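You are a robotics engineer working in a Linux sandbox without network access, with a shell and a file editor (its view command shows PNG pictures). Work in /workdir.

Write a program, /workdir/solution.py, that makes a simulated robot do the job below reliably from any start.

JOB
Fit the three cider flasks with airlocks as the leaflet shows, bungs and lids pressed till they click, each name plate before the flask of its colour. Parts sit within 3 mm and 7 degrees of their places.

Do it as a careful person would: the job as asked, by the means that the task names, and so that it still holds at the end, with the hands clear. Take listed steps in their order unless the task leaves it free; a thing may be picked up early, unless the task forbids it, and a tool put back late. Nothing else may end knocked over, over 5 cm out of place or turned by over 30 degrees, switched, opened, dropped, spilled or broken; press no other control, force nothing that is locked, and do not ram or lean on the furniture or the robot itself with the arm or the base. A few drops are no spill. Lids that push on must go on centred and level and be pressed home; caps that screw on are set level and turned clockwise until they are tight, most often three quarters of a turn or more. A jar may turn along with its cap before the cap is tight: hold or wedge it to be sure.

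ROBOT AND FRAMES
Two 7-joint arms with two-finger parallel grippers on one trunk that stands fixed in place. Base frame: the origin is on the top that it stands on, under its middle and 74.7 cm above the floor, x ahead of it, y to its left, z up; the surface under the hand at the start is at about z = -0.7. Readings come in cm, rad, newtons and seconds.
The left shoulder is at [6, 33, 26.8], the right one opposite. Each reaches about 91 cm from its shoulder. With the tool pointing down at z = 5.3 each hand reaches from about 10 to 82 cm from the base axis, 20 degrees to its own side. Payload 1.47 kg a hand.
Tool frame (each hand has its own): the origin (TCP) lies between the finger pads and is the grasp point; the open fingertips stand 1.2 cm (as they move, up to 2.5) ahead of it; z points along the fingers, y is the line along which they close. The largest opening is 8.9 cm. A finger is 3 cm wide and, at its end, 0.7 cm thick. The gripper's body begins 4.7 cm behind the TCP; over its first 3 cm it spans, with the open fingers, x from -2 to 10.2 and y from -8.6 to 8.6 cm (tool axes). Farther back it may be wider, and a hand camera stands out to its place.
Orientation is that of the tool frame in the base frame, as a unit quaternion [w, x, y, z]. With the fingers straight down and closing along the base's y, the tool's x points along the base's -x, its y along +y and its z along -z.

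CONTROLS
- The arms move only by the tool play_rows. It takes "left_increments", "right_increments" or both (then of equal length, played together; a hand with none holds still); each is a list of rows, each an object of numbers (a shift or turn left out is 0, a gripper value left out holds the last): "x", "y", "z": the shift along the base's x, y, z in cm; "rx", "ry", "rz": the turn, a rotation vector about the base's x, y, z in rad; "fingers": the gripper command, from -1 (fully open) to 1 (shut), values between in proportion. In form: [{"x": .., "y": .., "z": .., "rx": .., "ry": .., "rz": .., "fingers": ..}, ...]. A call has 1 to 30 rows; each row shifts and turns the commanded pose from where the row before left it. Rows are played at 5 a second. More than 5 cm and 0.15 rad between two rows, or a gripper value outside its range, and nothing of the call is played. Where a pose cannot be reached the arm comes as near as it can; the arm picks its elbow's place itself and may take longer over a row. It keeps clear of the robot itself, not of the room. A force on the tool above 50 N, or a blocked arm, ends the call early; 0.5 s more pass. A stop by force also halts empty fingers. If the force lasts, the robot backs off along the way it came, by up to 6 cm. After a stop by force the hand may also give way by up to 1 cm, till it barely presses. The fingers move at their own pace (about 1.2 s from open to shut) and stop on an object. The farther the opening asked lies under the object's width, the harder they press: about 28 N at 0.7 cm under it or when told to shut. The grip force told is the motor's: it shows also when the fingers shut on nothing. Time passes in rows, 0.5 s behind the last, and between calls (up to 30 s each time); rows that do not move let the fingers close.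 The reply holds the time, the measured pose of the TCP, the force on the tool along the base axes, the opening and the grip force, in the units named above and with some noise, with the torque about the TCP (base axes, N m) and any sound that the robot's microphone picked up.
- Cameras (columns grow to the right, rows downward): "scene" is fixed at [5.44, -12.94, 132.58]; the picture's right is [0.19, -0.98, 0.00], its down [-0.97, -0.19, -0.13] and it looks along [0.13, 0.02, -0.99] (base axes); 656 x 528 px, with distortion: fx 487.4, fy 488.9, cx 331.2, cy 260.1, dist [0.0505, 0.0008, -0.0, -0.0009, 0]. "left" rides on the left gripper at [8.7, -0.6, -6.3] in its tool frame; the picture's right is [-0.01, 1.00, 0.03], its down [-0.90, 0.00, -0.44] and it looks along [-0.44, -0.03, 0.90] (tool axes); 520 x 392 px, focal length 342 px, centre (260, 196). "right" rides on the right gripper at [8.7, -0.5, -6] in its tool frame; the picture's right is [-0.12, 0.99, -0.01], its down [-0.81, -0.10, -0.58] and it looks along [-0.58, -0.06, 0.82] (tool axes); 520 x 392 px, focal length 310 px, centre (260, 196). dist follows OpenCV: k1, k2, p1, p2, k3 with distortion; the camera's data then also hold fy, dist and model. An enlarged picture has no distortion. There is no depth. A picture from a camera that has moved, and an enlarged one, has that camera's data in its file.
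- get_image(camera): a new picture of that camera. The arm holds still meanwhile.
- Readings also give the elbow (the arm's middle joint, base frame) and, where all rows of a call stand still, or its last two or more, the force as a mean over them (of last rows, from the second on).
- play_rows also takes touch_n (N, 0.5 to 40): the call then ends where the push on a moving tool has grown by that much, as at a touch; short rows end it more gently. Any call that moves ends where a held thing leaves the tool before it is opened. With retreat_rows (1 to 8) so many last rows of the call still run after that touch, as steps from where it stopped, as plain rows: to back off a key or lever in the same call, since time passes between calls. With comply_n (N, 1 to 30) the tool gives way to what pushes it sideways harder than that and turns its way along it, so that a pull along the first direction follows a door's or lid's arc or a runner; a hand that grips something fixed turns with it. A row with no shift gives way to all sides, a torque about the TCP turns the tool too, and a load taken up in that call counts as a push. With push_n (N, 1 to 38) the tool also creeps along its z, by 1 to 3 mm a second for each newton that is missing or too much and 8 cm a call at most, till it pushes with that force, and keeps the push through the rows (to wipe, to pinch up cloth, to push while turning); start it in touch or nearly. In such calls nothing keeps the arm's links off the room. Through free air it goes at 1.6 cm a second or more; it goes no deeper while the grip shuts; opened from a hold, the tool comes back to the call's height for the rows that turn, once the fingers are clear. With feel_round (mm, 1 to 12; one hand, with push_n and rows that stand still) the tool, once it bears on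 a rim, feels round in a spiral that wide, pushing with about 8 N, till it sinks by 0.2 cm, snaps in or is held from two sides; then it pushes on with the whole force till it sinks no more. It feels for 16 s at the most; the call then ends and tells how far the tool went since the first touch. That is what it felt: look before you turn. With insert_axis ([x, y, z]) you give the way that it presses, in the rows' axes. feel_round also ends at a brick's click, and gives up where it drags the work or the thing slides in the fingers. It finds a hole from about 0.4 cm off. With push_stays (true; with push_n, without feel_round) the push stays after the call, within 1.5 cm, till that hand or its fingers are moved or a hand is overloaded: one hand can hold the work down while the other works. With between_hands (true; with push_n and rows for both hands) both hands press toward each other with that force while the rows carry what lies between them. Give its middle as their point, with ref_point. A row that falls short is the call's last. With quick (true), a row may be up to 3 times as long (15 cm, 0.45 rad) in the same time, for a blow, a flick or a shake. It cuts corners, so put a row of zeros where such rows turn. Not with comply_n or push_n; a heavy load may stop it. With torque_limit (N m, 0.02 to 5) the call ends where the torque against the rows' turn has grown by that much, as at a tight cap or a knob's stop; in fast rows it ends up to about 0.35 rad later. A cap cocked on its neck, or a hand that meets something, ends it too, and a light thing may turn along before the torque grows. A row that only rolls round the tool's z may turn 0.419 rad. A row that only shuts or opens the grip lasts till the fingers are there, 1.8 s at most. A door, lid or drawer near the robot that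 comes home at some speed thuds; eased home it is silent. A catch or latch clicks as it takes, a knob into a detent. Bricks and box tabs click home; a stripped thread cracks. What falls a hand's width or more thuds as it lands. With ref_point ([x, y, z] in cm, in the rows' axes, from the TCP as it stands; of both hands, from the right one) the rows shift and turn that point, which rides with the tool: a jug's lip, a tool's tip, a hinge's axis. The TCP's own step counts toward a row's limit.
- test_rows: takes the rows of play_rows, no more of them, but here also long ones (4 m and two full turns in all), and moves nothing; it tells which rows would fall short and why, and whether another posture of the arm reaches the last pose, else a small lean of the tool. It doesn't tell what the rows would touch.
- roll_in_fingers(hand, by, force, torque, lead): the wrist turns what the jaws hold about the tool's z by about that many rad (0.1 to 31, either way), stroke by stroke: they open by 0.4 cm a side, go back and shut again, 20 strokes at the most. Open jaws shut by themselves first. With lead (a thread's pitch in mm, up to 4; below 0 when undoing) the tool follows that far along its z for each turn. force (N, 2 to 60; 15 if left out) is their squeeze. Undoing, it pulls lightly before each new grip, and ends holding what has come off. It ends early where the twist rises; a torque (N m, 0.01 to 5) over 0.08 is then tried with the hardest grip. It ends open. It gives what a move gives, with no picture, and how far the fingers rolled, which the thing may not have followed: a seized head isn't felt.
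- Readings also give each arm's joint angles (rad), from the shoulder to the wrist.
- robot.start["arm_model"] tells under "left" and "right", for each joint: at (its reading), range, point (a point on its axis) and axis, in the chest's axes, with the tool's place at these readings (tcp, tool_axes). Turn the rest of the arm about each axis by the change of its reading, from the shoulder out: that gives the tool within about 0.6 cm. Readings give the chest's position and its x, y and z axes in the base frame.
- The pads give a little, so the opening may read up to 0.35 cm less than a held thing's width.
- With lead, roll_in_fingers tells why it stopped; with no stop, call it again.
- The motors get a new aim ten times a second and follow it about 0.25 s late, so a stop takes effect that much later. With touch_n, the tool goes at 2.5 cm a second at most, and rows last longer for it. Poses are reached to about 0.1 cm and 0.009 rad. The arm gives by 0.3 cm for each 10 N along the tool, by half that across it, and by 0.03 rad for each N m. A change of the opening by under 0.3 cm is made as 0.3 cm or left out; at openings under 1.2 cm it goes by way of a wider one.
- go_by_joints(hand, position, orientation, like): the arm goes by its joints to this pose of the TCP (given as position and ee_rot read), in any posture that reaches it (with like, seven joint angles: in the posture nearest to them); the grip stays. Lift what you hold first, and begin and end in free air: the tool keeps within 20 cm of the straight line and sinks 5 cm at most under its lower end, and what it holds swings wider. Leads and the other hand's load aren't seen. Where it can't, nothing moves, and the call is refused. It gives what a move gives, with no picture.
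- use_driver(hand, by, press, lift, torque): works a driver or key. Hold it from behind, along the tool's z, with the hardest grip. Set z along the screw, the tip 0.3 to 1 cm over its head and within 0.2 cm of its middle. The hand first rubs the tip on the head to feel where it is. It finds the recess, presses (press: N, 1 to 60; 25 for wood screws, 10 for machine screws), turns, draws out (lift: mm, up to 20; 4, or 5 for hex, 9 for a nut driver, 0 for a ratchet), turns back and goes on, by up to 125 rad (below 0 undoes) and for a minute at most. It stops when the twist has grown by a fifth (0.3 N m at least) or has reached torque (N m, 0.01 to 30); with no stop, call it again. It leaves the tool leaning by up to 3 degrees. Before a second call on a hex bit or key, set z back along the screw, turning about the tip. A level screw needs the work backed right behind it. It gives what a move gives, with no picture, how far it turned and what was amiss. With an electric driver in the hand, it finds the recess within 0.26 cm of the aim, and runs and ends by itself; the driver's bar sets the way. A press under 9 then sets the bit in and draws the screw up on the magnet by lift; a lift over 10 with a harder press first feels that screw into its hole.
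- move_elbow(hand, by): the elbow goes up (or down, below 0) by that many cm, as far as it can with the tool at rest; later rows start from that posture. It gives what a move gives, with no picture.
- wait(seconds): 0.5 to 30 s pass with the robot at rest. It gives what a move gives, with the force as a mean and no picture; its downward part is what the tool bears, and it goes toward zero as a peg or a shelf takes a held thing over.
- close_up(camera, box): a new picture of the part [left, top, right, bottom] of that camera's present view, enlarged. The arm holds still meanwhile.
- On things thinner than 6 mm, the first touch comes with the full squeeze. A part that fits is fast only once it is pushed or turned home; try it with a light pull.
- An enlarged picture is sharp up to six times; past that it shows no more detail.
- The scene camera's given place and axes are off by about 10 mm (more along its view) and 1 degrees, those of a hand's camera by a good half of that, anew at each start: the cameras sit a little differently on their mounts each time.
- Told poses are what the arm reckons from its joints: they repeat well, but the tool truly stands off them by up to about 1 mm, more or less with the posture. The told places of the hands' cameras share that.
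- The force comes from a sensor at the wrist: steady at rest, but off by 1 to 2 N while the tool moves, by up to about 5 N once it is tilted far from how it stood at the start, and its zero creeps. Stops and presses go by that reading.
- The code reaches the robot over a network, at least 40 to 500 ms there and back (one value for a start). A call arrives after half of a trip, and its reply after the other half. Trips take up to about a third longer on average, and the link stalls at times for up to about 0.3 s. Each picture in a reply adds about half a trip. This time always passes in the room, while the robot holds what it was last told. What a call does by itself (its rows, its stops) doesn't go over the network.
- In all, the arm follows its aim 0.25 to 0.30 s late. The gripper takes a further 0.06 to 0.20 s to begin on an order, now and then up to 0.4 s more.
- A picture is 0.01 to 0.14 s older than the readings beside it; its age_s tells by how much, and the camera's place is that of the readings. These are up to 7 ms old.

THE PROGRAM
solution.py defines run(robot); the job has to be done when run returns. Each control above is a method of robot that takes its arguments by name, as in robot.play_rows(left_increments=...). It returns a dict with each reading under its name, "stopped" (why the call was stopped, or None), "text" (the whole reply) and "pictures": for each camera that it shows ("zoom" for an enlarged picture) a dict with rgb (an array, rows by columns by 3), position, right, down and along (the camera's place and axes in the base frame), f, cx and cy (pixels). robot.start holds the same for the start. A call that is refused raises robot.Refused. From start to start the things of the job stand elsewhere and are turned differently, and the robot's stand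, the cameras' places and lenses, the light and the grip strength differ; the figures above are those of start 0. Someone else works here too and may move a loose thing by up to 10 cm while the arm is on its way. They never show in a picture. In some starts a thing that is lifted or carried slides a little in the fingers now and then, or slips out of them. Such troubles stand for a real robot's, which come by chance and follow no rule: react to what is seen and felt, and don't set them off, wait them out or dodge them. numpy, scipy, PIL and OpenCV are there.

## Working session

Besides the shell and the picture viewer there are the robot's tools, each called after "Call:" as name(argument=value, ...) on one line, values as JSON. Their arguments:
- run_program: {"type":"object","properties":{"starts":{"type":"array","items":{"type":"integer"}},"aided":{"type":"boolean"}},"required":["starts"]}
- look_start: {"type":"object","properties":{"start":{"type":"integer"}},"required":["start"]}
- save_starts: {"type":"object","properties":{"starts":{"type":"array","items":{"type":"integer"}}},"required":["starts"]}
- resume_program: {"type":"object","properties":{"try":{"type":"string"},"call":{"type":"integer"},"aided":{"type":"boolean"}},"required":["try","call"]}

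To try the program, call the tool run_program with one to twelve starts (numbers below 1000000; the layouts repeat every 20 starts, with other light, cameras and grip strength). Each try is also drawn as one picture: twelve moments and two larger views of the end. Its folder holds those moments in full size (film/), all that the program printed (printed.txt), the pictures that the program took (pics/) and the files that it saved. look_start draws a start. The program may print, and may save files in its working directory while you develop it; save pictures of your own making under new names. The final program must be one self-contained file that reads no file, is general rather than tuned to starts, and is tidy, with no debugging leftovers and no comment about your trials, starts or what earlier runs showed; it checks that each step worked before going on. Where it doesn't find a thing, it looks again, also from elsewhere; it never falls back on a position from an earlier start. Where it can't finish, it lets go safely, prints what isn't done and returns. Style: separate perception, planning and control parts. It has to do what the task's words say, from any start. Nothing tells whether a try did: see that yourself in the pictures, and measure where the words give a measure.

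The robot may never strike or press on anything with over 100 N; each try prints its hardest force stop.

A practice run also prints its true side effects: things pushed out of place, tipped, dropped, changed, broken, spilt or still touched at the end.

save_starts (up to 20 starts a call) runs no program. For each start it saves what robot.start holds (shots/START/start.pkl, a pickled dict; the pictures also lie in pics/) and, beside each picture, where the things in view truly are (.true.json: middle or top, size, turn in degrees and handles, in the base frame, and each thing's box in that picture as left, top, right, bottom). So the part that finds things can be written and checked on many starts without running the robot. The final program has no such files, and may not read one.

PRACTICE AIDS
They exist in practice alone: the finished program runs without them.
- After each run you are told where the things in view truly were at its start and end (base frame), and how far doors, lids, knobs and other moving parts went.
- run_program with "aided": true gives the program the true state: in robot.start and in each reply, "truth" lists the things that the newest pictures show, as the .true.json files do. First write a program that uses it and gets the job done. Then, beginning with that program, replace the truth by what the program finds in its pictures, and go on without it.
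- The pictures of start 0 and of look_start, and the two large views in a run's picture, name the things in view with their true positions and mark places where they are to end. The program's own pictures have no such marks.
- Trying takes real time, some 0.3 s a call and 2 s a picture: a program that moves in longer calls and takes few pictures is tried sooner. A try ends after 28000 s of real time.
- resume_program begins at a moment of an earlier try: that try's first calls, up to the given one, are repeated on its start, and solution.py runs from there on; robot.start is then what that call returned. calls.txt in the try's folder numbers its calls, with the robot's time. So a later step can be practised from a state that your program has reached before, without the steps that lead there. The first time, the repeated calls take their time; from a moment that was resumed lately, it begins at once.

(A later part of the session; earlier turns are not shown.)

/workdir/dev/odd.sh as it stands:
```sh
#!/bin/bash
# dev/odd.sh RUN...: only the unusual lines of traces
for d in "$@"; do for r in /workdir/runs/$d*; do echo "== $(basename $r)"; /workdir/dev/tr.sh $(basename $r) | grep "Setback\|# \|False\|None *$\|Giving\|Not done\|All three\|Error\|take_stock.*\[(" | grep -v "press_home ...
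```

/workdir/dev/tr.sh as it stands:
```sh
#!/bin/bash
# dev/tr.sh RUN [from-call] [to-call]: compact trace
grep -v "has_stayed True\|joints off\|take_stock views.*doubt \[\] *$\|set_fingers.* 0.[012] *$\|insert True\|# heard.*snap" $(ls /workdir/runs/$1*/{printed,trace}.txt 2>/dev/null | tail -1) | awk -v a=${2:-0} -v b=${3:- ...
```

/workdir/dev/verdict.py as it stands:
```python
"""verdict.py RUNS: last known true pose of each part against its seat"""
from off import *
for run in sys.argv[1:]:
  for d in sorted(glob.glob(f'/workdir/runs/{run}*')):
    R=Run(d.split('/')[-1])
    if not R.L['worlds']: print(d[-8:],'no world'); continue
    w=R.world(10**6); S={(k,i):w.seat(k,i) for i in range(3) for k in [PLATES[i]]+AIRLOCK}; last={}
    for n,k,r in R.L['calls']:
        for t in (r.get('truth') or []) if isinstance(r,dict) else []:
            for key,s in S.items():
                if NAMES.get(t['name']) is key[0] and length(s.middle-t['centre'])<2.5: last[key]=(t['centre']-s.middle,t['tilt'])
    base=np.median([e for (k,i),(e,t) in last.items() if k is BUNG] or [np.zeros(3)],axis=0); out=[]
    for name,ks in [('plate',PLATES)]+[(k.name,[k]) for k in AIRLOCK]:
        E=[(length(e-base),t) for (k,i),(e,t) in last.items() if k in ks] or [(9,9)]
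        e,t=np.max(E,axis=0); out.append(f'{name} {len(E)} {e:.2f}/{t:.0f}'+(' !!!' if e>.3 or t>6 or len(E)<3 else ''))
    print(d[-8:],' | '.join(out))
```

Call:
run_program(starts=[220,221,224,226,227,228,229,230,234,235,237,238], aided=true)

```text
start 220: the program ran to its end; ended at 1081 s after 615 calls; force stops 0; side effects: none; picture: runs/054_start220/film.png
truly, at the start (base frame, cm): airlock cup middle [12.2, 18.9, 3.5], turned -90.0 degrees; airlock bell middle [51.9, -3.9, 1.3], turned 164.0 degrees; red name plate middle [46.0, -51.7, 2.4], turned 125.0 degrees; airlock cup middle [20.2, 29.0, 3.5], turned -64.0 degrees; airlock bell middle [20.0, 3.9, 1.3], turned 67.0 degrees; yellow name plate middle [50.8, -58.5, 2.4], turned 124.0 degrees; airlock cup middle [40.7, 14.2, 3.5], turned -90.0 degrees; airlock bell middle [47.5, -73.9, 1.3], turned -81.0 degrees; green name plate middle [55.7, -65.3, 2.4], turned 125.0 degrees; rubber bung middle [44.6, 23.0, 0.9], turned 4.0 degrees; airlock lid middle [61.2, -28.2, 0.6], turned 39.0 degrees; rubber bung middle [50.4, 15.3, 0.9], turned -137.0 degrees; airlock lid middle [39.5, 5.9, 0.6], turned 137.0 degrees; rubber bung middle [65.4, -35.4, 0.9], turned 60.0 degrees; airlock lid middle [63.3, -53.6, 0.6], turned -141.0 degrees; airlock rest middle [28.9, 11.3, 0.8], turned -80.0 degrees
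truly, at the end (base frame, cm): airlock cup middle [37.4, -9.1, 21.3], turned 130.0 degrees; airlock bell middle [37.4, -9.0, 23.8], turned 176.0 degrees; red name plate middle [27.1, -11.1, 2.3], turned 100.0 degrees; airlock cup middle [39.8, -22.3, 21.3], turned 101.0 degrees; yellow name plate middle [29.4, -24.1, 2.3], turned 100.0 degrees; airlock cup middle [42.2, -35.4, 21.3], turned -140.0 degrees; green name plate middle [31.8, -37.2, 2.3], turned -80.0 degrees; rubber bung middle [39.8, -22.3, 18.3], turned -33.0 degrees; airlock lid middle [37.4, -9.1, 25.5], turned 63.0 degrees; rubber bung middle [37.4, -9.1, 18.3], turned -163.0 degrees; airlock lid middle [39.8, -22.3, 25.5], turned 11.0 degrees; rubber bung middle [42.1, -35.4, 18.3], turned 54.0 degrees; airlock lid middle [42.2, -35.4, 25.5], turned -132.0 degrees
Setback: the yellow name plate has been moved.
Setback: the yellow name plate has left the fingers.
Setback: the right arm has no free way.
Setback: the right arm has no free way.
Setback: the right arm has no free way.
All three flasks are fitted.

start 221: the program ran to its end; ended at 918 s after 531 calls; force stops 0; side effects: none; picture: runs/054_start221/film.png
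truly, at the start (base frame, cm): airlock cup middle [55.6, 42.5, 2.8], turned -101.0 degrees; airlock bell middle [72.9, 31.9, 0.9], turned 159.0 degrees; red name plate middle [26.1, 6.6, 1.9], turned -155.0 degrees; airlock cup middle [92.1, 47.8, 2.8], turned 39.0 degrees; airlock bell middle [65.8, 58.3, 0.9], turned 160.0 degrees; yellow name plate middle [13.1, 0.5, 1.9], turned -155.0 degrees; airlock cup middle [86.5, 63.5, 2.8], turned -115.0 degrees; airlock bell middle [75.7, 16.0, 0.9], turned 0.0 degrees; green name plate middle [19.6, 3.5, 1.9], turned 25.0 degrees; rubber bung middle [21.0, 18.9, 0.6], turned -36.0 degrees; airlock lid middle [63.1, 9.6, 0.4], turned 86.0 degrees; airlock lid middle [9.9, -12.1, 0.4], turned -27.0 degrees; rubber bung middle [82.5, 25.0, 0.6], turned -158.0 degrees; airlock lid middle [46.4, -3.4, 0.4], turned 74.0 degrees
truly, at the end (base frame, cm): airlock cup middle [36.8, 16.6, 18.2], turned -144.0 degrees; red name plate middle [52.0, 36.1, 1.8], turned -149.0 degrees; airlock cup middle [56.7, 28.4, 18.2], turned -96.0 degrees; yellow name plate middle [42.2, 30.3, 1.8], turned 31.0 degrees; airlock cup middle [46.8, 22.5, 18.2], turned 93.0 degrees; airlock bell middle [36.8, 16.5, 20.4], turned -13.0 degrees; green name plate middle [32.2, 24.4, 1.8], turned 30.0 degrees; rubber bung middle [56.7, 28.4, 15.6], turned 12.0 degrees; airlock lid middle [46.8, 22.5, 21.8], turned 86.0 degrees; rubber bung middle [36.8, 16.6, 15.6], turned 25.0 degrees; airlock lid middle [36.8, 16.6, 21.8], turned 35.0 degrees; rubber bung middle [46.7, 22.5, 15.6], turned -171.0 degrees; airlock lid middle [56.7, 28.4, 21.8], turned 106.0 degrees
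Setback: the red name plate has left the fingers.
Setback: the bell has been moved.
All three flasks are fitted.

start 224: the program ran to its end; ended at 1389 s after 707 calls; force stops 0; side effects: none; picture: runs/054_start224/film.png
truly, at the start (base frame, cm): airlock cup middle [47.2, -5.6, 3.4], turned 6.0 degrees; airlock bell middle [44.7, 19.4, 1.3], turned 87.0 degrees; airlock cup middle [47.6, 2.6, 3.4], turned -165.0 degrees; yellow name plate middle [35.5, -70.6, 2.4], turned 98.0 degrees; airlock cup middle [15.3, 3.6, 3.4], turned 36.0 degrees; airlock bell middle [20.5, 13.1, 1.3], turned 114.0 degrees; green name plate middle [36.6, -78.4, 2.4], turned -82.0 degrees; rubber bung middle [48.4, -16.2, 1.0], turned -119.0 degrees; airlock lid middle [46.9, -22.3, 0.7], turned -31.0 degrees; rubber bung middle [49.8, -47.7, 1.0], turned 174.0 degrees; airlock lid middle [34.8, 23.7, 0.7], turned -149.0 degrees; rubber bung middle [52.1, -64.2, 1.0], turned -92.0 degrees; airlock lid middle [54.8, -25.3, 0.7], turned 96.0 degrees; airlock rest middle [31.3, 8.3, 0.9], turned -76.0 degrees; leaflet middle [69.1, 13.4, 13.4], turned -87.0 degrees
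truly, at the end (base frame, cm): airlock cup middle [37.0, -41.0, 20.3], turned -36.0 degrees; airlock bell middle [13.1, 36.4, 0.7], turned 43.0 degrees; red name plate middle [25.7, -16.1, 2.3], turned 93.0 degrees; airlock cup middle [35.8, -15.6, 20.3], turned 168.0 degrees; yellow name plate middle [26.4, -28.8, 2.3], turned -87.0 degrees; airlock cup middle [36.4, -28.3, 20.3], turned -36.0 degrees; green name plate middle [27.1, -41.5, 2.3], turned 93.0 degrees; rubber bung middle [36.3, -28.3, 17.5], turned -131.0 degrees; airlock lid middle [35.8, -15.6, 24.3], turned -15.0 degrees; rubber bung middle [35.7, -15.6, 17.5], turned -137.0 degrees; airlock lid middle [36.4, -28.3, 24.3], turned 152.0 degrees; rubber bung middle [37.0, -41.0, 17.5], turned -67.0 degrees; airlock lid middle [54.8, -25.3, 0.7], turned 96.0 degrees
Setback: the bell has left the fingers.
Setback: the bell has been moved.
Not done: the bell of the right flask, the lid of the right flask.

start 226: the program ran to its end; ended at 785 s after 455 calls; force stops 0; side effects: none; picture: runs/054_start226/film.png
truly, at the start (base frame, cm): airlock cup middle [52.0, 15.4, 3.4], turned 28.0 degrees; red name plate middle [39.0, -57.2, 2.4], turned 87.0 degrees; airlock cup middle [18.2, -16.3, 3.4], turned 9.0 degrees; airlock bell middle [23.2, -65.4, 1.4], turned -43.0 degrees; yellow name plate middle [38.6, -64.5, 2.4], turned -93.0 degrees; airlock cup middle [42.9, 3.8, 3.4], turned 71.0 degrees; airlock bell middle [32.5, 26.9, 1.4], turned 178.0 degrees; green name plate middle [38.2, -71.8, 2.4], turned -93.0 degrees; rubber bung middle [52.1, -47.4, 1.1], turned -85.0 degrees; airlock lid middle [47.9, -4.5, 0.9], turned -71.0 degrees; rubber bung middle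 [49.8, -59.6, 1.1], turned 72.0 degrees; airlock lid middle [57.5, -18.3, 0.9], turned -110.0 degrees; rubber bung middle [36.1, 10.3, 1.1], turned -135.0 degrees; airlock lid middle [58.1, -64.8, 0.9], turned 150.0 degrees; airlock rest middle [29.2, 10.0, 2.3], turned -83.0 degrees; leaflet middle [67.6, 19.9, 13.6], turned -83.0 degrees
truly, at the end (base frame, cm): airlock cup middle [38.0, -24.2, 19.0], turned -10.0 degrees; red name plate middle [27.4, -13.7, 2.3], turned -82.0 degrees; airlock cup middle [39.5, -35.8, 19.0], turned 31.0 degrees; yellow name plate middle [28.9, -25.3, 2.3], turned 97.0 degrees; airlock cup middle [36.5, -12.6, 19.0], turned 49.0 degrees; green name plate middle [30.3, -37.0, 2.3], turned 97.0 degrees; rubber bung middle [36.5, -12.6, 16.3], turned -32.0 degrees; airlock lid middle [38.0, -24.2, 22.6], turned -94.0 degrees; rubber bung middle [39.4, -35.8, 16.3], turned 95.0 degrees; airlock lid middle [36.5, -12.6, 22.6], turned -82.0 degrees; rubber bung middle [38.0, -24.2, 16.3], turned -172.0 degrees; airlock lid middle [39.5, -35.8, 22.6], turned 173.0 degrees
All three flasks are fitted.

start 227: the program ran to its end; ended at 801 s after 494 calls; force stops 0; side effects: none; picture: runs/054_start227/film.png
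truly, at the start (base frame, cm): airlock cup middle [36.4, 9.9, 2.8], turned 82.0 degrees; airlock bell middle [14.1, 17.3, 0.8], turned 115.0 degrees; red name plate middle [47.6, -50.6, 1.8], turned 87.0 degrees; airlock cup middle [36.0, 15.4, 1.1], turned 71.0 degrees; airlock bell middle [10.2, -1.9, 0.8], turned 173.0 degrees; yellow name plate middle [47.2, -57.8, 1.8], turned 87.0 degrees; airlock cup middle [49.0, -8.2, 2.8], turned 1.0 degrees; airlock bell middle [27.6, -47.7, 0.8], turned 138.0 degrees; green name plate middle [46.9, -65.1, 1.8], turned 87.0 degrees; rubber bung middle [62.2, -17.5, 0.5], turned -67.0 degrees; airlock lid middle [72.4, -36.7, 0.3], turned 100.0 degrees; rubber bung middle [59.1, -6.9, 0.5], turned 36.0 degrees; airlock lid middle [50.4, 3.5, 0.3], turned -79.0 degrees; rubber bung middle [45.8, 18.0, 0.5], turned 69.0 degrees; airlock lid middle [65.0, -50.8, 0.3], turned -72.0 degrees; airlock rest middle [26.0, 18.4, 0.4], turned -103.0 degrees
truly, at the end (base frame, cm): airlock cup middle [37.6, -9.2, 18.3], turned 64.0 degrees; airlock bell middle [39.9, -20.6, 20.5], turned 56.0 degrees; red name plate middle [28.6, -11.0, 1.7], turned -79.0 degrees; airlock cup middle [39.9, -20.7, 18.3], turned 10.0 degrees; yellow name plate middle [30.9, -22.5, 1.7], turned -78.0 degrees; airlock cup middle [42.2, -32.1, 18.3], turned -32.0 degrees; airlock bell middle [42.2, -32.1, 20.5], turned -178.0 degrees; green name plate middle [33.2, -33.9, 1.7], turned -79.0 degrees; rubber bung middle [42.2, -32.1, 15.7], turned -87.0 degrees; airlock lid middle [37.6, -9.2, 21.9], turned 149.0 degrees; rubber bung middle [37.5, -9.2, 15.7], turned 49.0 degrees; airlock lid middle [39.9, -20.7, 21.9], turned -94.0 degrees; rubber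 bung middle [39.9, -20.6, 15.7], turned 35.0 degrees; airlock lid middle [42.2, -32.1, 21.9], turned -48.0 degrees
Setback: the lid has been moved.
All three flasks are fitted.

start 228: the program ran to its end; ended at 837 s after 556 calls; force stops 0; side effects: none; picture: runs/054_start228/film.png
truly, at the start (base frame, cm): airlock cup middle [43.0, 35.0, 3.6], turned 62.0 degrees; airlock bell middle [52.1, -3.1, 1.6], turned 22.0 degrees; red name plate middle [41.8, -40.9, 2.6], turned 101.0 degrees; airlock cup middle [11.7, 20.3, 3.6], turned 70.0 degrees; airlock bell middle [23.6, 34.7, 1.6], turned 9.0 degrees; yellow name plate middle [40.4, -33.5, 2.6], turned -79.0 degrees; airlock cup middle [47.9, 25.8, 3.6], turned 85.0 degrees; airlock bell middle [13.7, 11.4, 1.6], turned -69.0 degrees; green name plate middle [38.9, -26.2, 2.6], turned 103.0 degrees; rubber bung middle [54.0, -34.9, 1.3], turned 5.0 degrees; airlock lid middle [46.9, -19.6, 1.0], turned -117.0 degrees; rubber bung middle [26.2, 51.3, 1.3], turned -19.0 degrees; airlock lid middle [51.3, 9.7, 1.0], turned -158.0 degrees; rubber bung middle [42.7, -48.1, 1.3], turned -37.0 degrees; airlock lid middle [40.3, 23.3, 1.0], turned -71.0 degrees; airlock rest middle [33.3, 37.2, 1.2], turned -90.0 degrees
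truly, at the end (base frame, cm): airlock cup middle [35.0, 0.1, 19.6], turned 13.0 degrees; airlock bell middle [34.2, -11.9, 21.9], turned 18.0 degrees; red name plate middle [26.4, 12.7, 2.5], turned -94.0 degrees; airlock cup middle [34.3, -12.0, 19.6], turned 96.0 degrees; yellow name plate middle [25.7, 0.7, 2.5], turned 86.0 degrees; airlock cup middle [35.8, 12.0, 19.6], turned 69.0 degrees; green name plate middle [24.8, -11.3, 2.5], turned -93.0 degrees; rubber bung middle [35.8, 12.0, 16.9], turned 58.0 degrees; airlock lid middle [34.3, -12.0, 23.4], turned -122.0 degrees; rubber bung middle [35.0, 0.1, 16.9], turned -107.0 degrees; airlock lid middle [35.8, 12.0, 23.4], turned -169.0 degrees; rubber bung middle [34.2, -11.9, 16.9], turned 19.0 degrees; airlock lid middle [35.0, 0.1, 23.4], turned -93.0 degrees
Setback: the bung is not home.
Setback: the cup has been moved.
All three flasks are fitted.

start 229: the program ran to its end; ended at 792 s after 457 calls; force stops 0; side effects: none; picture: runs/054_start229/film.png
truly, at the start (base frame, cm): airlock cup middle [2.7, 19.4, 4.2], turned 75.0 degrees; airlock bell middle [36.7, 4.2, 1.9], turned -86.0 degrees; red name plate middle [66.5, -58.5, 3.1], turned 127.0 degrees; airlock cup middle [46.2, -5.9, 4.2], turned 26.0 degrees; airlock bell middle [48.7, 0.7, 1.9], turned 41.0 degrees; yellow name plate middle [61.4, -51.8, 3.1], turned 127.0 degrees; airlock cup middle [32.1, 23.9, 4.2], turned 54.0 degrees; airlock bell middle [19.4, 22.9, 1.9], turned 66.0 degrees; green name plate middle [56.3, -45.1, 3.1], turned 127.0 degrees; rubber bung middle [27.1, 9.6, 1.6], turned -145.0 degrees; airlock lid middle [64.3, -35.9, 1.3], turned 155.0 degrees; rubber bung middle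 [50.9, -14.5, 1.6], turned 64.0 degrees; airlock lid middle [37.5, 14.4, 1.3], turned 126.0 degrees; rubber bung middle [48.4, -48.7, 1.6], turned -155.0 degrees; airlock lid middle [71.6, -34.5, 1.3], turned -99.0 degrees; leaflet middle [50.7, 27.2, 13.5], turned -56.0 degrees
truly, at the end (base frame, cm): airlock cup middle [40.0, -18.6, 22.1], turned -10.0 degrees; airlock bell middle [32.4, -7.5, 24.7], turned -100.0 degrees; red name plate middle [23.7, -13.6, 3.0], turned 124.0 degrees; airlock cup middle [47.7, -29.7, 22.1], turned 1.0 degrees; yellow name plate middle [31.3, -24.7, 3.0], turned -56.0 degrees; airlock cup middle [32.3, -7.5, 22.1], turned 15.0 degrees; airlock bell middle [40.0, -18.6, 24.7], turned 11.0 degrees; green name plate middle [39.0, -35.7, 3.0], turned -56.0 degrees; rubber bung middle [40.0, -18.6, 19.1], turned 173.0 degrees; airlock lid middle [32.3, -7.5, 26.4], turned -155.0 degrees; rubber bung middle [32.3, -7.5, 19.1], turned 82.0 degrees; airlock lid middle [40.0, -18.6, 26.4], turned 88.0 degrees; rubber bung middle [47.7, -29.7, 19.1], turned -137.0 degrees; airlock lid middle [47.7, -29.7, 26.4], turned -102.0 degrees
All three flasks are fitted.

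start 230: the program ran to its end; ended at 780 s after 409 calls; force stops 0; side effects: none; picture: runs/054_start230/film.png
truly, at the start (base frame, cm): airlock cup middle [88.9, 5.3, 3.2], turned -41.0 degrees; airlock bell middle [57.0, -8.7, 1.3], turned -134.0 degrees; red name plate middle [10.0, 14.4, 2.3], turned 25.0 degrees; airlock cup middle [73.6, -17.3, 3.2], turned 134.0 degrees; airlock bell middle [44.4, 21.8, 1.3], turned -95.0 degrees; yellow name plate middle [16.6, 17.4, 2.3], turned 25.0 degrees; airlock cup middle [41.6, -9.9, 3.2], turned -149.0 degrees; airlock bell middle [74.9, 18.1, 1.3], turned 55.0 degrees; green name plate middle [3.4, 11.3, 2.3], turned 25.0 degrees; rubber bung middle [22.0, -7.6, 1.0], turned 101.0 degrees; airlock lid middle [10.7, -19.4, 0.7], turned -141.0 degrees; rubber bung middle [31.9, -8.3, 1.0], turned -108.0 degrees; airlock lid middle [51.1, -12.4, 0.7], turned -175.0 degrees; rubber bung middle [-6.9, -9.9, 1.0], turned -7.0 degrees; airlock lid middle [31.7, -17.5, 0.7], turned -158.0 degrees; airlock rest middle [65.1, 4.7, 2.2], turned 178.0 degrees
truly, at the end (base frame, cm): airlock cup middle [33.7, 1.6, 18.7], turned 169.0 degrees; airlock bell middle [45.4, 1.4, 20.9], turned -136.0 degrees; red name plate middle [45.3, 10.6, 2.2], turned 179.0 degrees; airlock cup middle [45.4, 1.5, 18.7], turned 164.0 degrees; airlock bell middle [44.4, 21.8, 1.3], turned -95.0 degrees; yellow name plate middle [33.8, 10.7, 2.2], turned 179.0 degrees; airlock cup middle [41.6, -9.9, 3.2], turned -149.0 degrees; green name plate middle [22.0, 10.8, 2.2], turned 0.0 degrees; rubber bung middle [45.3, 1.5, 16.1], turned 131.0 degrees; airlock lid middle [10.7, -19.4, 0.7], turned -141.0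 degrees; rubber bung middle [33.7, 1.6, 16.1], turned -93.0 degrees; airlock lid middle [33.7, 1.6, 22.3], turned -143.0 degrees; rubber bung middle [-1.5, -8.3, 1.0], turned -8.0 degrees; airlock lid middle [45.4, 1.5, 22.3], turned -166.0 degrees
Setback: the bung has been moved.
Setback: the left arm has no free way.
Setback: the left arm has no free way.
Setback: the left arm has no free way.
Setback: the left arm has no free way.
Setback: the left arm has no free way.
Setback: the left arm has no free way.
Setback: the left arm has no free way.
Setback: the left arm has no free way.
Setback: the left arm has no free way.
Setback: the left arm has no free way.
Setback: the left arm has no free way.
Not done: the bung of the right flask, the cup of the right flask, the bell of the right flask, the lid of the right flask.

start 234: the program ran to its end; ended at 851 s after 468 calls; force stops 0; side effects: none; picture: runs/054_start234/film.png
truly, at the start (base frame, cm): 
truly, at the end (base frame, cm): airlock cup middle [41.3, -38.8, 20.1], turned -124.0 degrees; red name plate middle [28.0, -15.3, 2.3], turned -82.0 degrees; airlock cup middle [39.6, -26.3, 20.1], turned -35.0 degrees; yellow name plate middle [29.8, -27.7, 2.3], turned 98.0 degrees; airlock cup middle [37.8, -13.9, 20.1], turned -83.0 degrees; airlock bell middle [37.8, -14.0, 22.5], turned 67.0 degrees; green name plate middle [31.5, -40.1, 2.3], turned -82.0 degrees; rubber bung middle [41.3, -38.8, 17.3], turned 53.0 degrees; airlock lid middle [39.6, -26.3, 24.1], turned -97.0 degrees; rubber bung middle [37.8, -13.9, 17.3], turned 45.0 degrees; airlock lid middle [37.8, -13.9, 24.1], turned -149.0 degrees; rubber bung middle [39.6, -26.3, 17.3], turned -140.0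 degrees; airlock lid middle [41.3, -38.8, 24.1], turned 177.0 degrees
Setback: the bung has been moved.
All three flasks are fitted.

start 235: the program ran to its end; ended at 855 s after 539 calls; force stops 0; side effects: none; picture: runs/054_start235/film.png
truly, at the start (base frame, cm): airlock cup middle [19.2, -10.1, 3.8], turned 145.0 degrees; airlock bell middle [36.0, 8.8, 1.6], turned -92.0 degrees; red name plate middle [17.1, -46.1, 2.8], turned 120.0 degrees; airlock cup middle [35.6, 19.7, 3.8], turned -5.0 degrees; airlock bell middle [52.5, -8.9, 1.6], turned 129.0 degrees; yellow name plate middle [21.2, -53.2, 2.8], turned -58.0 degrees; airlock cup middle [14.5, 5.8, 3.8], turned -65.0 degrees; airlock bell middle [40.6, -55.6, 1.6], turned -156.0 degrees; green name plate middle [25.3, -60.2, 2.8], turned -60.0 degrees; rubber bung middle [44.3, 5.5, 1.3], turned -124.0 degrees; airlock lid middle [43.4, -3.1, 1.0], turned -157.0 degrees; rubber bung middle [44.8, -16.1, 1.3], turned 110.0 degrees; airlock lid middle [33.9, -76.3, 1.0], turned -97.0 degrees; rubber bung middle [60.0, -36.2, 1.3], turned -74.0 degrees; airlock lid middle [49.2, -27.3, 1.0], turned 152.0 degrees; airlock rest middle [23.7, 9.5, 1.2], turned -94.0 degrees
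truly, at the end (base frame, cm): airlock cup middle [36.9, -39.7, 21.2], turned 76.0 degrees; airlock bell middle [35.2, -26.6, 23.7], turned -128.0 degrees; red name plate middle [23.5, -15.0, 2.7], turned 97.0 degrees; airlock cup middle [35.2, -26.7, 21.2], turned -58.0 degrees; yellow name plate middle [25.0, -28.0, 2.7], turned 97.0 degrees; airlock cup middle [33.7, -13.7, 21.2], turned -102.0 degrees; green name plate middle [26.6, -41.0, 2.7], turned -83.0 degrees; rubber bung middle [35.2, -26.7, 18.3], turned -148.0 degrees; airlock lid middle [35.2, -26.7, 25.4], turned 150.0 degrees; rubber bung middle [33.7, -13.7, 18.3], turned 120.0 degrees; airlock lid middle [36.9, -39.7, 25.4], turned -47.0 degrees; rubber bung middle [36.8, -39.7, 18.3], turned -81.0 degrees; airlock lid middle [33.7, -13.7, 25.4], turned 159.0 degrees
Setback: the bung is not home.
All three flasks are fitted.

start 237: the program ran to its end; ended at 1113 s after 607 calls; force stops 0; side effects: none; picture: runs/054_start237/film.png
truly, at the start (base frame, cm): airlock cup middle [9.9, -9.5, 2.9], turned -121.0 degrees; airlock bell middle [61.8, -26.9, 0.9], turned 48.0 degrees; red name plate middle [33.8, -59.5, 1.9], turned -86.0 degrees; airlock cup middle [11.9, 13.2, 2.9], turned 89.0 degrees; airlock bell middle [16.3, 6.8, 0.9], turned 24.0 degrees; yellow name plate middle [34.1, -67.1, 1.9], turned -88.0 degrees; airlock cup middle [17.5, -23.7, 2.9], turned 122.0 degrees; airlock bell middle [49.9, -26.9, 0.9], turned 129.0 degrees; green name plate middle [33.5, -51.9, 1.9], turned 92.0 degrees; rubber bung middle [40.4, 7.0, 0.6], turned 19.0 degrees; airlock lid middle [45.2, -3.2, 0.3], turned 54.0 degrees; rubber bung middle [49.9, -48.8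, 0.6], turned -123.0 degrees; airlock lid middle [21.2, -44.7, 0.3], turned -92.0 degrees; rubber bung middle [46.4, 17.1, 0.6], turned 149.0 degrees; airlock lid middle [62.1, -36.5, 0.3], turned 127.0 degrees; airlock rest middle [27.0, 12.6, 1.8], turned -83.0 degrees
truly, at the end (base frame, cm): airlock cup middle [34.5, -19.6, 19.2], turned -97.0 degrees; airlock bell middle [36.6, -31.5, 21.5], turned 40.0 degrees; red name plate middle [23.0, -9.1, 1.8], turned 99.0 degrees; airlock cup middle [36.6, -31.6, 19.2], turned -170.0 degrees; airlock bell middle [34.6, -19.5, 21.5], turned 40.0 degrees; yellow name plate middle [25.2, -21.2, 1.9], turned -81.0 degrees; airlock cup middle [32.5, -7.5, 19.2], turned 117.0 degrees; airlock bell middle [32.5, -7.5, 21.5], turned 168.0 degrees; green name plate middle [27.2, -33.2, 1.8], turned 99.0 degrees; rubber bung middle [32.5, -7.5, 16.4], turned -3.0 degrees; airlock lid middle [34.5, -19.6, 23.0], turned 31.0 degrees; rubber bung middle [36.6, -31.6, 16.4], turned -98.0 degrees; airlock lid middle [36.6, -31.6, 23.0], turned -38.0 degrees; rubber bung middle [34.5, -19.5, 16.4], turned 113.0 degrees; airlock lid middle [32.5, -7.5, 23.0], turned -172.0 degrees
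Setback: the yellow name plate has left the fingers.
Setback: the lid has left the fingers.
Setback: the lid has left the fingers.
All three flasks are fitted.

start 238: the program ran to its end; ended at 718 s after 464 calls; force stops 0; side effects: none; picture: runs/054_start238/film.png
truly, at the start (base frame, cm): airlock cup middle [47.9, -5.1, 3.4], turned 129.0 degrees; airlock bell middle [16.4, -6.4, 1.4], turned -132.0 degrees; red name plate middle [41.3, -63.6, 2.5], turned 138.0 degrees; airlock cup middle [37.8, 8.0, 3.4], turned -32.0 degrees; airlock bell middle [35.3, 21.1, 1.4], turned 87.0 degrees; yellow name plate middle [30.1, -53.5, 2.5], turned 138.0 degrees; airlock cup middle [49.1, 19.3, 3.4], turned -162.0 degrees; green name plate middle [35.7, -58.5, 2.5], turned 139.0 degrees; rubber bung middle [51.5, -29.7, 1.1], turned -31.0 degrees; airlock lid middle [43.2, 16.1, 0.8], turned 80.0 degrees; rubber bung middle [58.1, -41.7, 1.1], turned -13.0 degrees; airlock lid middle [57.1, -53.3, 0.8], turned -111.0 degrees; rubber bung middle [49.7, -73.7, 1.1], turned 63.0 degrees; airlock lid middle [54.5, -7.9, 0.8], turned 29.0 degrees; airlock rest middle [28.9, 11.5, 1.0], turned -82.0 degrees
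truly, at the end (base frame, cm): airlock cup middle [39.7, -34.6, 19.5], turned 93.0 degrees; red name plate middle [27.0, -11.9, 2.4], turned -83.0 degrees; airlock cup middle [36.4, -10.6, 19.5], turned -54.0 degrees; yellow name plate middle [28.7, -23.9, 2.4], turned 98.0 degrees; airlock cup middle [38.1, -22.6, 19.5], turned 161.0 degrees; airlock bell middle [36.5, -10.6, 21.8], turned -99.0 degrees; green name plate middle [30.3, -35.8, 2.4], turned -82.0 degrees; rubber bung middle [38.1, -22.6, 16.8], turned -23.0 degrees; airlock lid middle [38.1, -22.6, 23.3], turned 37.0 degrees; rubber bung middle [36.4, -10.6, 16.8], turned 41.0 degrees; airlock lid middle [39.7, -34.6, 23.3], turned -88.0 degrees; rubber bung middle [39.7, -34.6, 16.8], turned 103.0 degrees; airlock lid middle [36.4, -10.6, 23.3], turned 8.0 degrees
All three flasks are fitted.
```

```bash
cd /workdir; ls; ls src dev; wc -l src/*; cd dev; python verdict.py 054; ./odd.sh 054 | head -150
```

```text
data
dev
pics
runs
shots
solution.py
src
start0
tmp
dev:
__pycache__
ba.py
bells.py
build.py
cc.py
centre_cases.py
centre_test.py
dims.py
drop_test.py
dry.py
dry2.py
e1.py
ed.py
find_test.py
flip_test.py
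furn.py
furn_test.py
gbj.py
held_test.py
ims.py
kin0.py
l5.py
lay.py
lib.py
liddrop.py
lidpress.py
mock.py
mont.py
near_test.py
odd.sh
off.py
par.sh
pc.py
plan_test.py
plan_test2.py
prep.py
rec.py
release.py
rest_cands.py
rest_test.py
seated_test.py
selfdata.py
shift_test.py
show.py
t1.py
t2.py
t3.py
t4.py
t5.py
t6.py
t7.py
t8.py
tr.sh
trace_dev.py
unused.py
verdict.py
why.py
x_calib.py
x_dev.py
x_drop.py
x_fling.py
x_mech.py
x_probe.py
x_self.py
x_short.py
x_survey.py
x_toss.py

src:
00_head.py
10_models.py
15_robot.py
20_perception.py
25_finding.py
27_parts.py
28_near.py
30_planning.py
40_control.py
    98 src/00_head.py
   303 src/10_models.py
   204 src/15_robot.py
   266 src/20_perception.py
   194 src/25_finding.py
   256 src/27_parts.py
   116 src/28_near.py
   498 src/30_planning.py
   615 src/40_control.py
  2550 total
start220 plate 3 0.18/0 | bung 3 0.16/0 | cup 3 0.16/0 | bell 3 0.26/0 | lid 3 0.16/0
start221 plate 3 0.15/0 | bung 3 0.09/0 | cup 3 0.09/0 | bell 3 0.50/1 !!! | lid 3 0.10/0
start224 plate 3 0.09/0 | bung 3 0.05/0 | cup 3 0.12/0 | bell 2 0.15/0 !!! | lid 2 0.12/0 !!!
start226 plate 3 0.09/1 | bung 3 0.09/0 | cup 3 0.08/0 | bell 3 0.13/0 | lid 3 0.02/0
start227 plate 3 0.13/0 | bung 3 0.12/0 | cup 3 0.12/0 | bell 3 0.12/0 | lid 3 0.14/0
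start228 plate 3 0.13/0 | bung 3 0.05/0 | cup 3 0.15/0 | bell 3 0.14/0 | lid 3 0.16/0
start229 plate 3 0.12/0 | bung 3 0.11/0 | cup 3 0.11/0 | bell 3 0.19/0 | lid 3 0.13/0
start230 plate 3 0.18/0 | bung 2 0.01/0 !!! | cup 2 0.10/0 !!! | bell 2 0.15/0 !!! | lid 2 0.12/0 !!!
start234 plate 3 0.10/0 | bung 3 0.12/0 | cup 3 0.12/0 | bell 3 0.16/0 | lid 3 0.13/0
start235 plate 3 0.12/0 | bung 3 0.05/0 | cup 3 0.11/0 | bell 3 0.24/0 | lid 3 0.12/0
start237 plate 3 0.17/90 !!! | bung 3 0.14/0 | cup 3 0.16/0 | bell 3 0.10/0 | lid 3 0.15/0
start238 plate 3 0.13/0 | bung 3 0.11/0 | cup 3 0.11/0 | bell 3 0.21/0 | lid 3 0.11/0
== 054_start220
 39 112 has_stayed False 
Setback: the yellow has been moved.
 # heard 59 thud
Setback: the yellow has left the fingers.
 66 170 ==== right yellow@[31.74 -40.32 1.53]/90 w5.1 tilt 60->30 seat False (6s)
 # refused go_by_joints it found no way there; nothing moved
 # refused go_by_joints it found no way there; nothing moved
 # refused go_by_joints it found no way there; nothing moved
 # refused go_by_joints it found no way there; nothing moved
 # refused go_by_joints it found no way there; nothing moved
 # refused go_by_joints it found no way there; nothing moved
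Setback: the right arm has no free way.
 95 227 ==== right yellow@[31.69 -40.09 1.53]/90 w5.1 tilt 68->23 seat False (6s)
 # refused go_by_joints it found no way there; nothing moved
 # refused go_by_joints it found no way there; nothing moved
 # refused go_by_joints it found no way there; nothing moved
 # refused go_by_joints it found no way there; nothing moved
 # refused go_by_joints it found no way there; nothing moved
Setback: the right arm has no free way.
 125 280 ==== right yellow@[31.61 -40.14 1.53]/90 w5.1 tilt 45->45 seat False (6s)
 # refused go_by_joints it found no way there; nothing moved
 # refused go_by_joints it found no way there; nothing moved
 # refused go_by_joints it found no way there; nothing moved
 # refused go_by_joints it found no way there; nothing moved
 # refused go_by_joints it found no way there; nothing moved
Setback: the right arm has no free way.
 153 331 ==== right yellow@[31.65 -40.14 1.53]/90 w5.1 tilt 30->60 seat False (6s)
 # stop 276 stopped in row 10 (right hand): it sank and bears again, or is held from two sides
 # stop 358 stopped in row 10 (left hand): it sank and bears again, or is held from two sides
All three flasks are fitted.
 # calls 615 pics 84 sim 1081 robot wall 919 own 462
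== 054_start221
 24 45 take_stock views 10 missing [('cup', 1), ('leaflet', 1)] doubt [cup@[55.69 42.62 2.71]/0 leaflet@[35.5 -0.47 13.06]/0] (46s
 27 79 take_stock views 11 missing [('leaflet', 1)] doubt [leaflet@[31.57 49.38 12.92]/0] (17s)
 29 99 take_stock views 12 missing [('leaflet', 1)] doubt [leaflet@[39.41 -23.19 13.19]/0] 
 # heard 80 thud
Setback: the red has left the fingers.
 86 214 ==== left cup@[55.65 42.6 2.85]/0 w3.8 tilt 0->0 seat False 
 # stop 133 stopped in row 10 (left hand): it sank and bears again, or is held from two sides
 338 641 has_stayed False 
Setback: the bell has been moved.
All three flasks are fitted.
 # calls 531 pics 79 sim 918 robot wall 787 own 388
== 054_start224
 25 50 take_stock views 10 missing [('green', 1)] doubt [green@[36.51 -78.31 2.34]/0 cup@[73.77 -6.72 1.54]/90 cup@[62.78 -8.2 3.4
 # stop 88 stopped in row 10 (right hand): it sank and bears again, or is held from two sides
 # stop 115 stopped in row 10 (right hand): it sank and bears again, or is held from two sides
 # refused go_by_joints it found no way there; nothing moved
 # stop 232 stopped in row 10 (right hand): it sank and bears again, or is held from two sides
 # stop 331 stopped in row 9 (right hand): the held thing left the tool
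 # heard 331 thud
Setback: the bell has left the fingers.
 402 796 has_stayed False 
Setback: the bell has been moved.
 581 1155 ==== None 
 636 1274 ==== None 
Not done: the bell of the right flask, the lid of the right flask.
 # calls 707 pics 126 sim 1388 robot wall 1147 own 441
== 054_start226
 # stop 79 stopped in row 10 (right hand): it sank and bears again, or is held from two sides
 # stop 107 stopped in row 10 (right hand): it sank and bears again, or is held from two sides
 # stop 135 stopped in row 10 (right hand): it sank and bears again, or is held from two sides
 # stop 160 stopped in row 10 (right hand): it sank and bears again, or is held from two sides
 # stop 185 stopped in row 10 (right hand): it sank and bears again, or is held from two sides
All three flasks are fitted.
 # calls 455 pics 65 sim 785 robot wall 684 own 373
== 054_start227
 # stop 104 stopped in row 10 (right hand): it sank and bears again, or is held from two sides
 # stop 131 stopped in row 10 (right hand): it sank and bears again, or is held from two sides
 # refused go_by_joints it found no way there; nothing moved
 # refused go_by_joints it found no way there; nothing moved
 448 737 has_stayed False 
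Setback: the lid has been moved.
All three flasks are fitted.
 # calls 494 pics 68 sim 801 robot wall 718 own 416
== 054_start228
 26 50 take_stock views 10 missing [('red', 1)] doubt [red@[41.84 -40.95 2.55]/0] (64s)
Setback: the bung is not home.
 # stop 170 stopped in row 10 (left hand): it sank and bears again, or is held from two sides
 298 496 has_stayed False 
Setback: the cup has been moved.
All three flasks are fitted.
 # calls 556 pics 75 sim 837 robot wall 734 own 414
== 054_start229
 23 46 take_stock views 10 missing [('red', 1)] doubt [red@[66.67 -58.82 2.91]/0] (56s)
All three flasks are fitted.
 # calls 457 pics 66 sim 792 robot wall 708 own 363
== 054_start230
 192 386 has_stayed False 
Setback: the bung has been moved.
 209 425 ==== left bung@[-1.54 -8.37 1.02]/0 w3.8 tilt 15->15 seat False (3s)
Setback: the left arm has no free way.
 210 430 ==== left bung@[-1.54 -8.37 1.02]/0 w3.8 tilt 15->15 seat False (3s)
Setback: the left arm has no free way.
 211 437 ==== left bung@[-1.54 -8.37 1.02]/0 w3.8 tilt 15->15 seat False (3s)
Setback: the left arm has no free way.
 212 443 ==== left bung@[-1.54 -8.37 1.02]/0 w3.8 tilt 15->15 seat False (3s)
Setback: the left arm has no free way.
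 213 450 ==== left bung@[-1.54 -8.37 1.02]/0 w3.8 tilt 15->15 seat False (3s)
Setback: the left arm has no free way.
 214 456 ==== left bung@[-1.54 -8.37 1.02]/0 w3.8 tilt 15->15 seat False (3s)
Setback: the left arm has no free way.
 215 463 ==== left bung@[-1.54 -8.37 1.02]/0 w3.8 tilt 15->15 seat False (3s)
Setback: the left arm has no free way.
 216 469 ==== left bung@[-1.54 -8.37 1.02]/0 w3.8 tilt 15->15 seat False (3s)
Setback: the left arm has no free way.
 217 476 ==== left bung@[-1.54 -8.37 1.02]/0 w3.8 tilt 15->15 seat False (3s)
Setback: the left arm has no free way.
 218 482 ==== left bung@[-1.54 -8.37 1.02]/0 w3.8 tilt 15->15 seat False (3s)
Setback: the left arm has no free way.
 219 489 ==== left bung@[-1.54 -8.37 1.02]/0 w3.8 tilt 15->15 seat False (3s)
Setback: the left arm has no free way.
Not done: the bung of the right flask, the cup of the right flask, the bell of the right flask, the lid of the right flask.
 # calls 409 pics 55 sim 780 robot wall 636 own 487
== 054_start234
 166 354 has_stayed False 
Setback: the bung has been moved.
 # stop 194 stopped in row 10 (right hand): it sank and bears again, or is held from two sides
All three flasks are fitted.
 # calls 468 pics 68 sim 851 robot wall 740 own 408
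== 054_start235
 # refused go_by_joints it found no way there; nothing moved
 # refused go_by_joints it found no way there; nothing moved
 # refused go_by_joints it found no way there; nothing moved
 # refused go_by_joints it found no way there; nothing moved
Setback: the bung is not home.
 # stop 218 stopped in row 10 (left hand): it sank and bears again, or is held from two sides
 # stop 251 stopped in row 10 (right hand): it sank and bears again, or is held from two sides
All three flasks are fitted.
 # calls 539 pics 68 sim 855 robot wall 751 own 433
== 054_start237
 # heard 48 thud
Setback: the yellow has left the fingers.
 # stop 209 stopped in row 10 (left hand): it sank and bears again, or is held from two sides
 # stop 242 stopped in row 10 (right hand): it sank and bears again, or is held from two sides
 # stop 271 stopped in row 10 (left hand): it sank and bears again, or is held from two sides
 302 604 ==== left cup@[5.71 21.08 1.19]/90 w4.1 tilt 45->45 seat False (2s)
 # stop 465 stopped in row 8 (left hand): the held thing left the tool
 # heard 465 thud
Setback: the lid has left the fingers.
 # stop 558 stopped in row 3 (right hand): the held thing left the tool
Setback: the lid has left the fingers.
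All three flasks are fitted.
 # calls 607 pics 86 sim 1112 robot wall 962 own 436
== 054_start238
 23 40 take_stock views 10 missing [('red', 1)] doubt [red@[41.32 -63.61 2.3]/0 lid@[44.54 -39.07 3.21]/107 cup@[60.83 -0.23 3.29]
 # stop 80 stopped in row 10 (right hand): it sank and bears again, or is held from two sides
 # stop 107 stopped in row 10 (right hand): it sank and bears again, or is held from two sides
 # stop 134 stopped in row 10 (right hand): it sank and bears again, or is held from two sides
```

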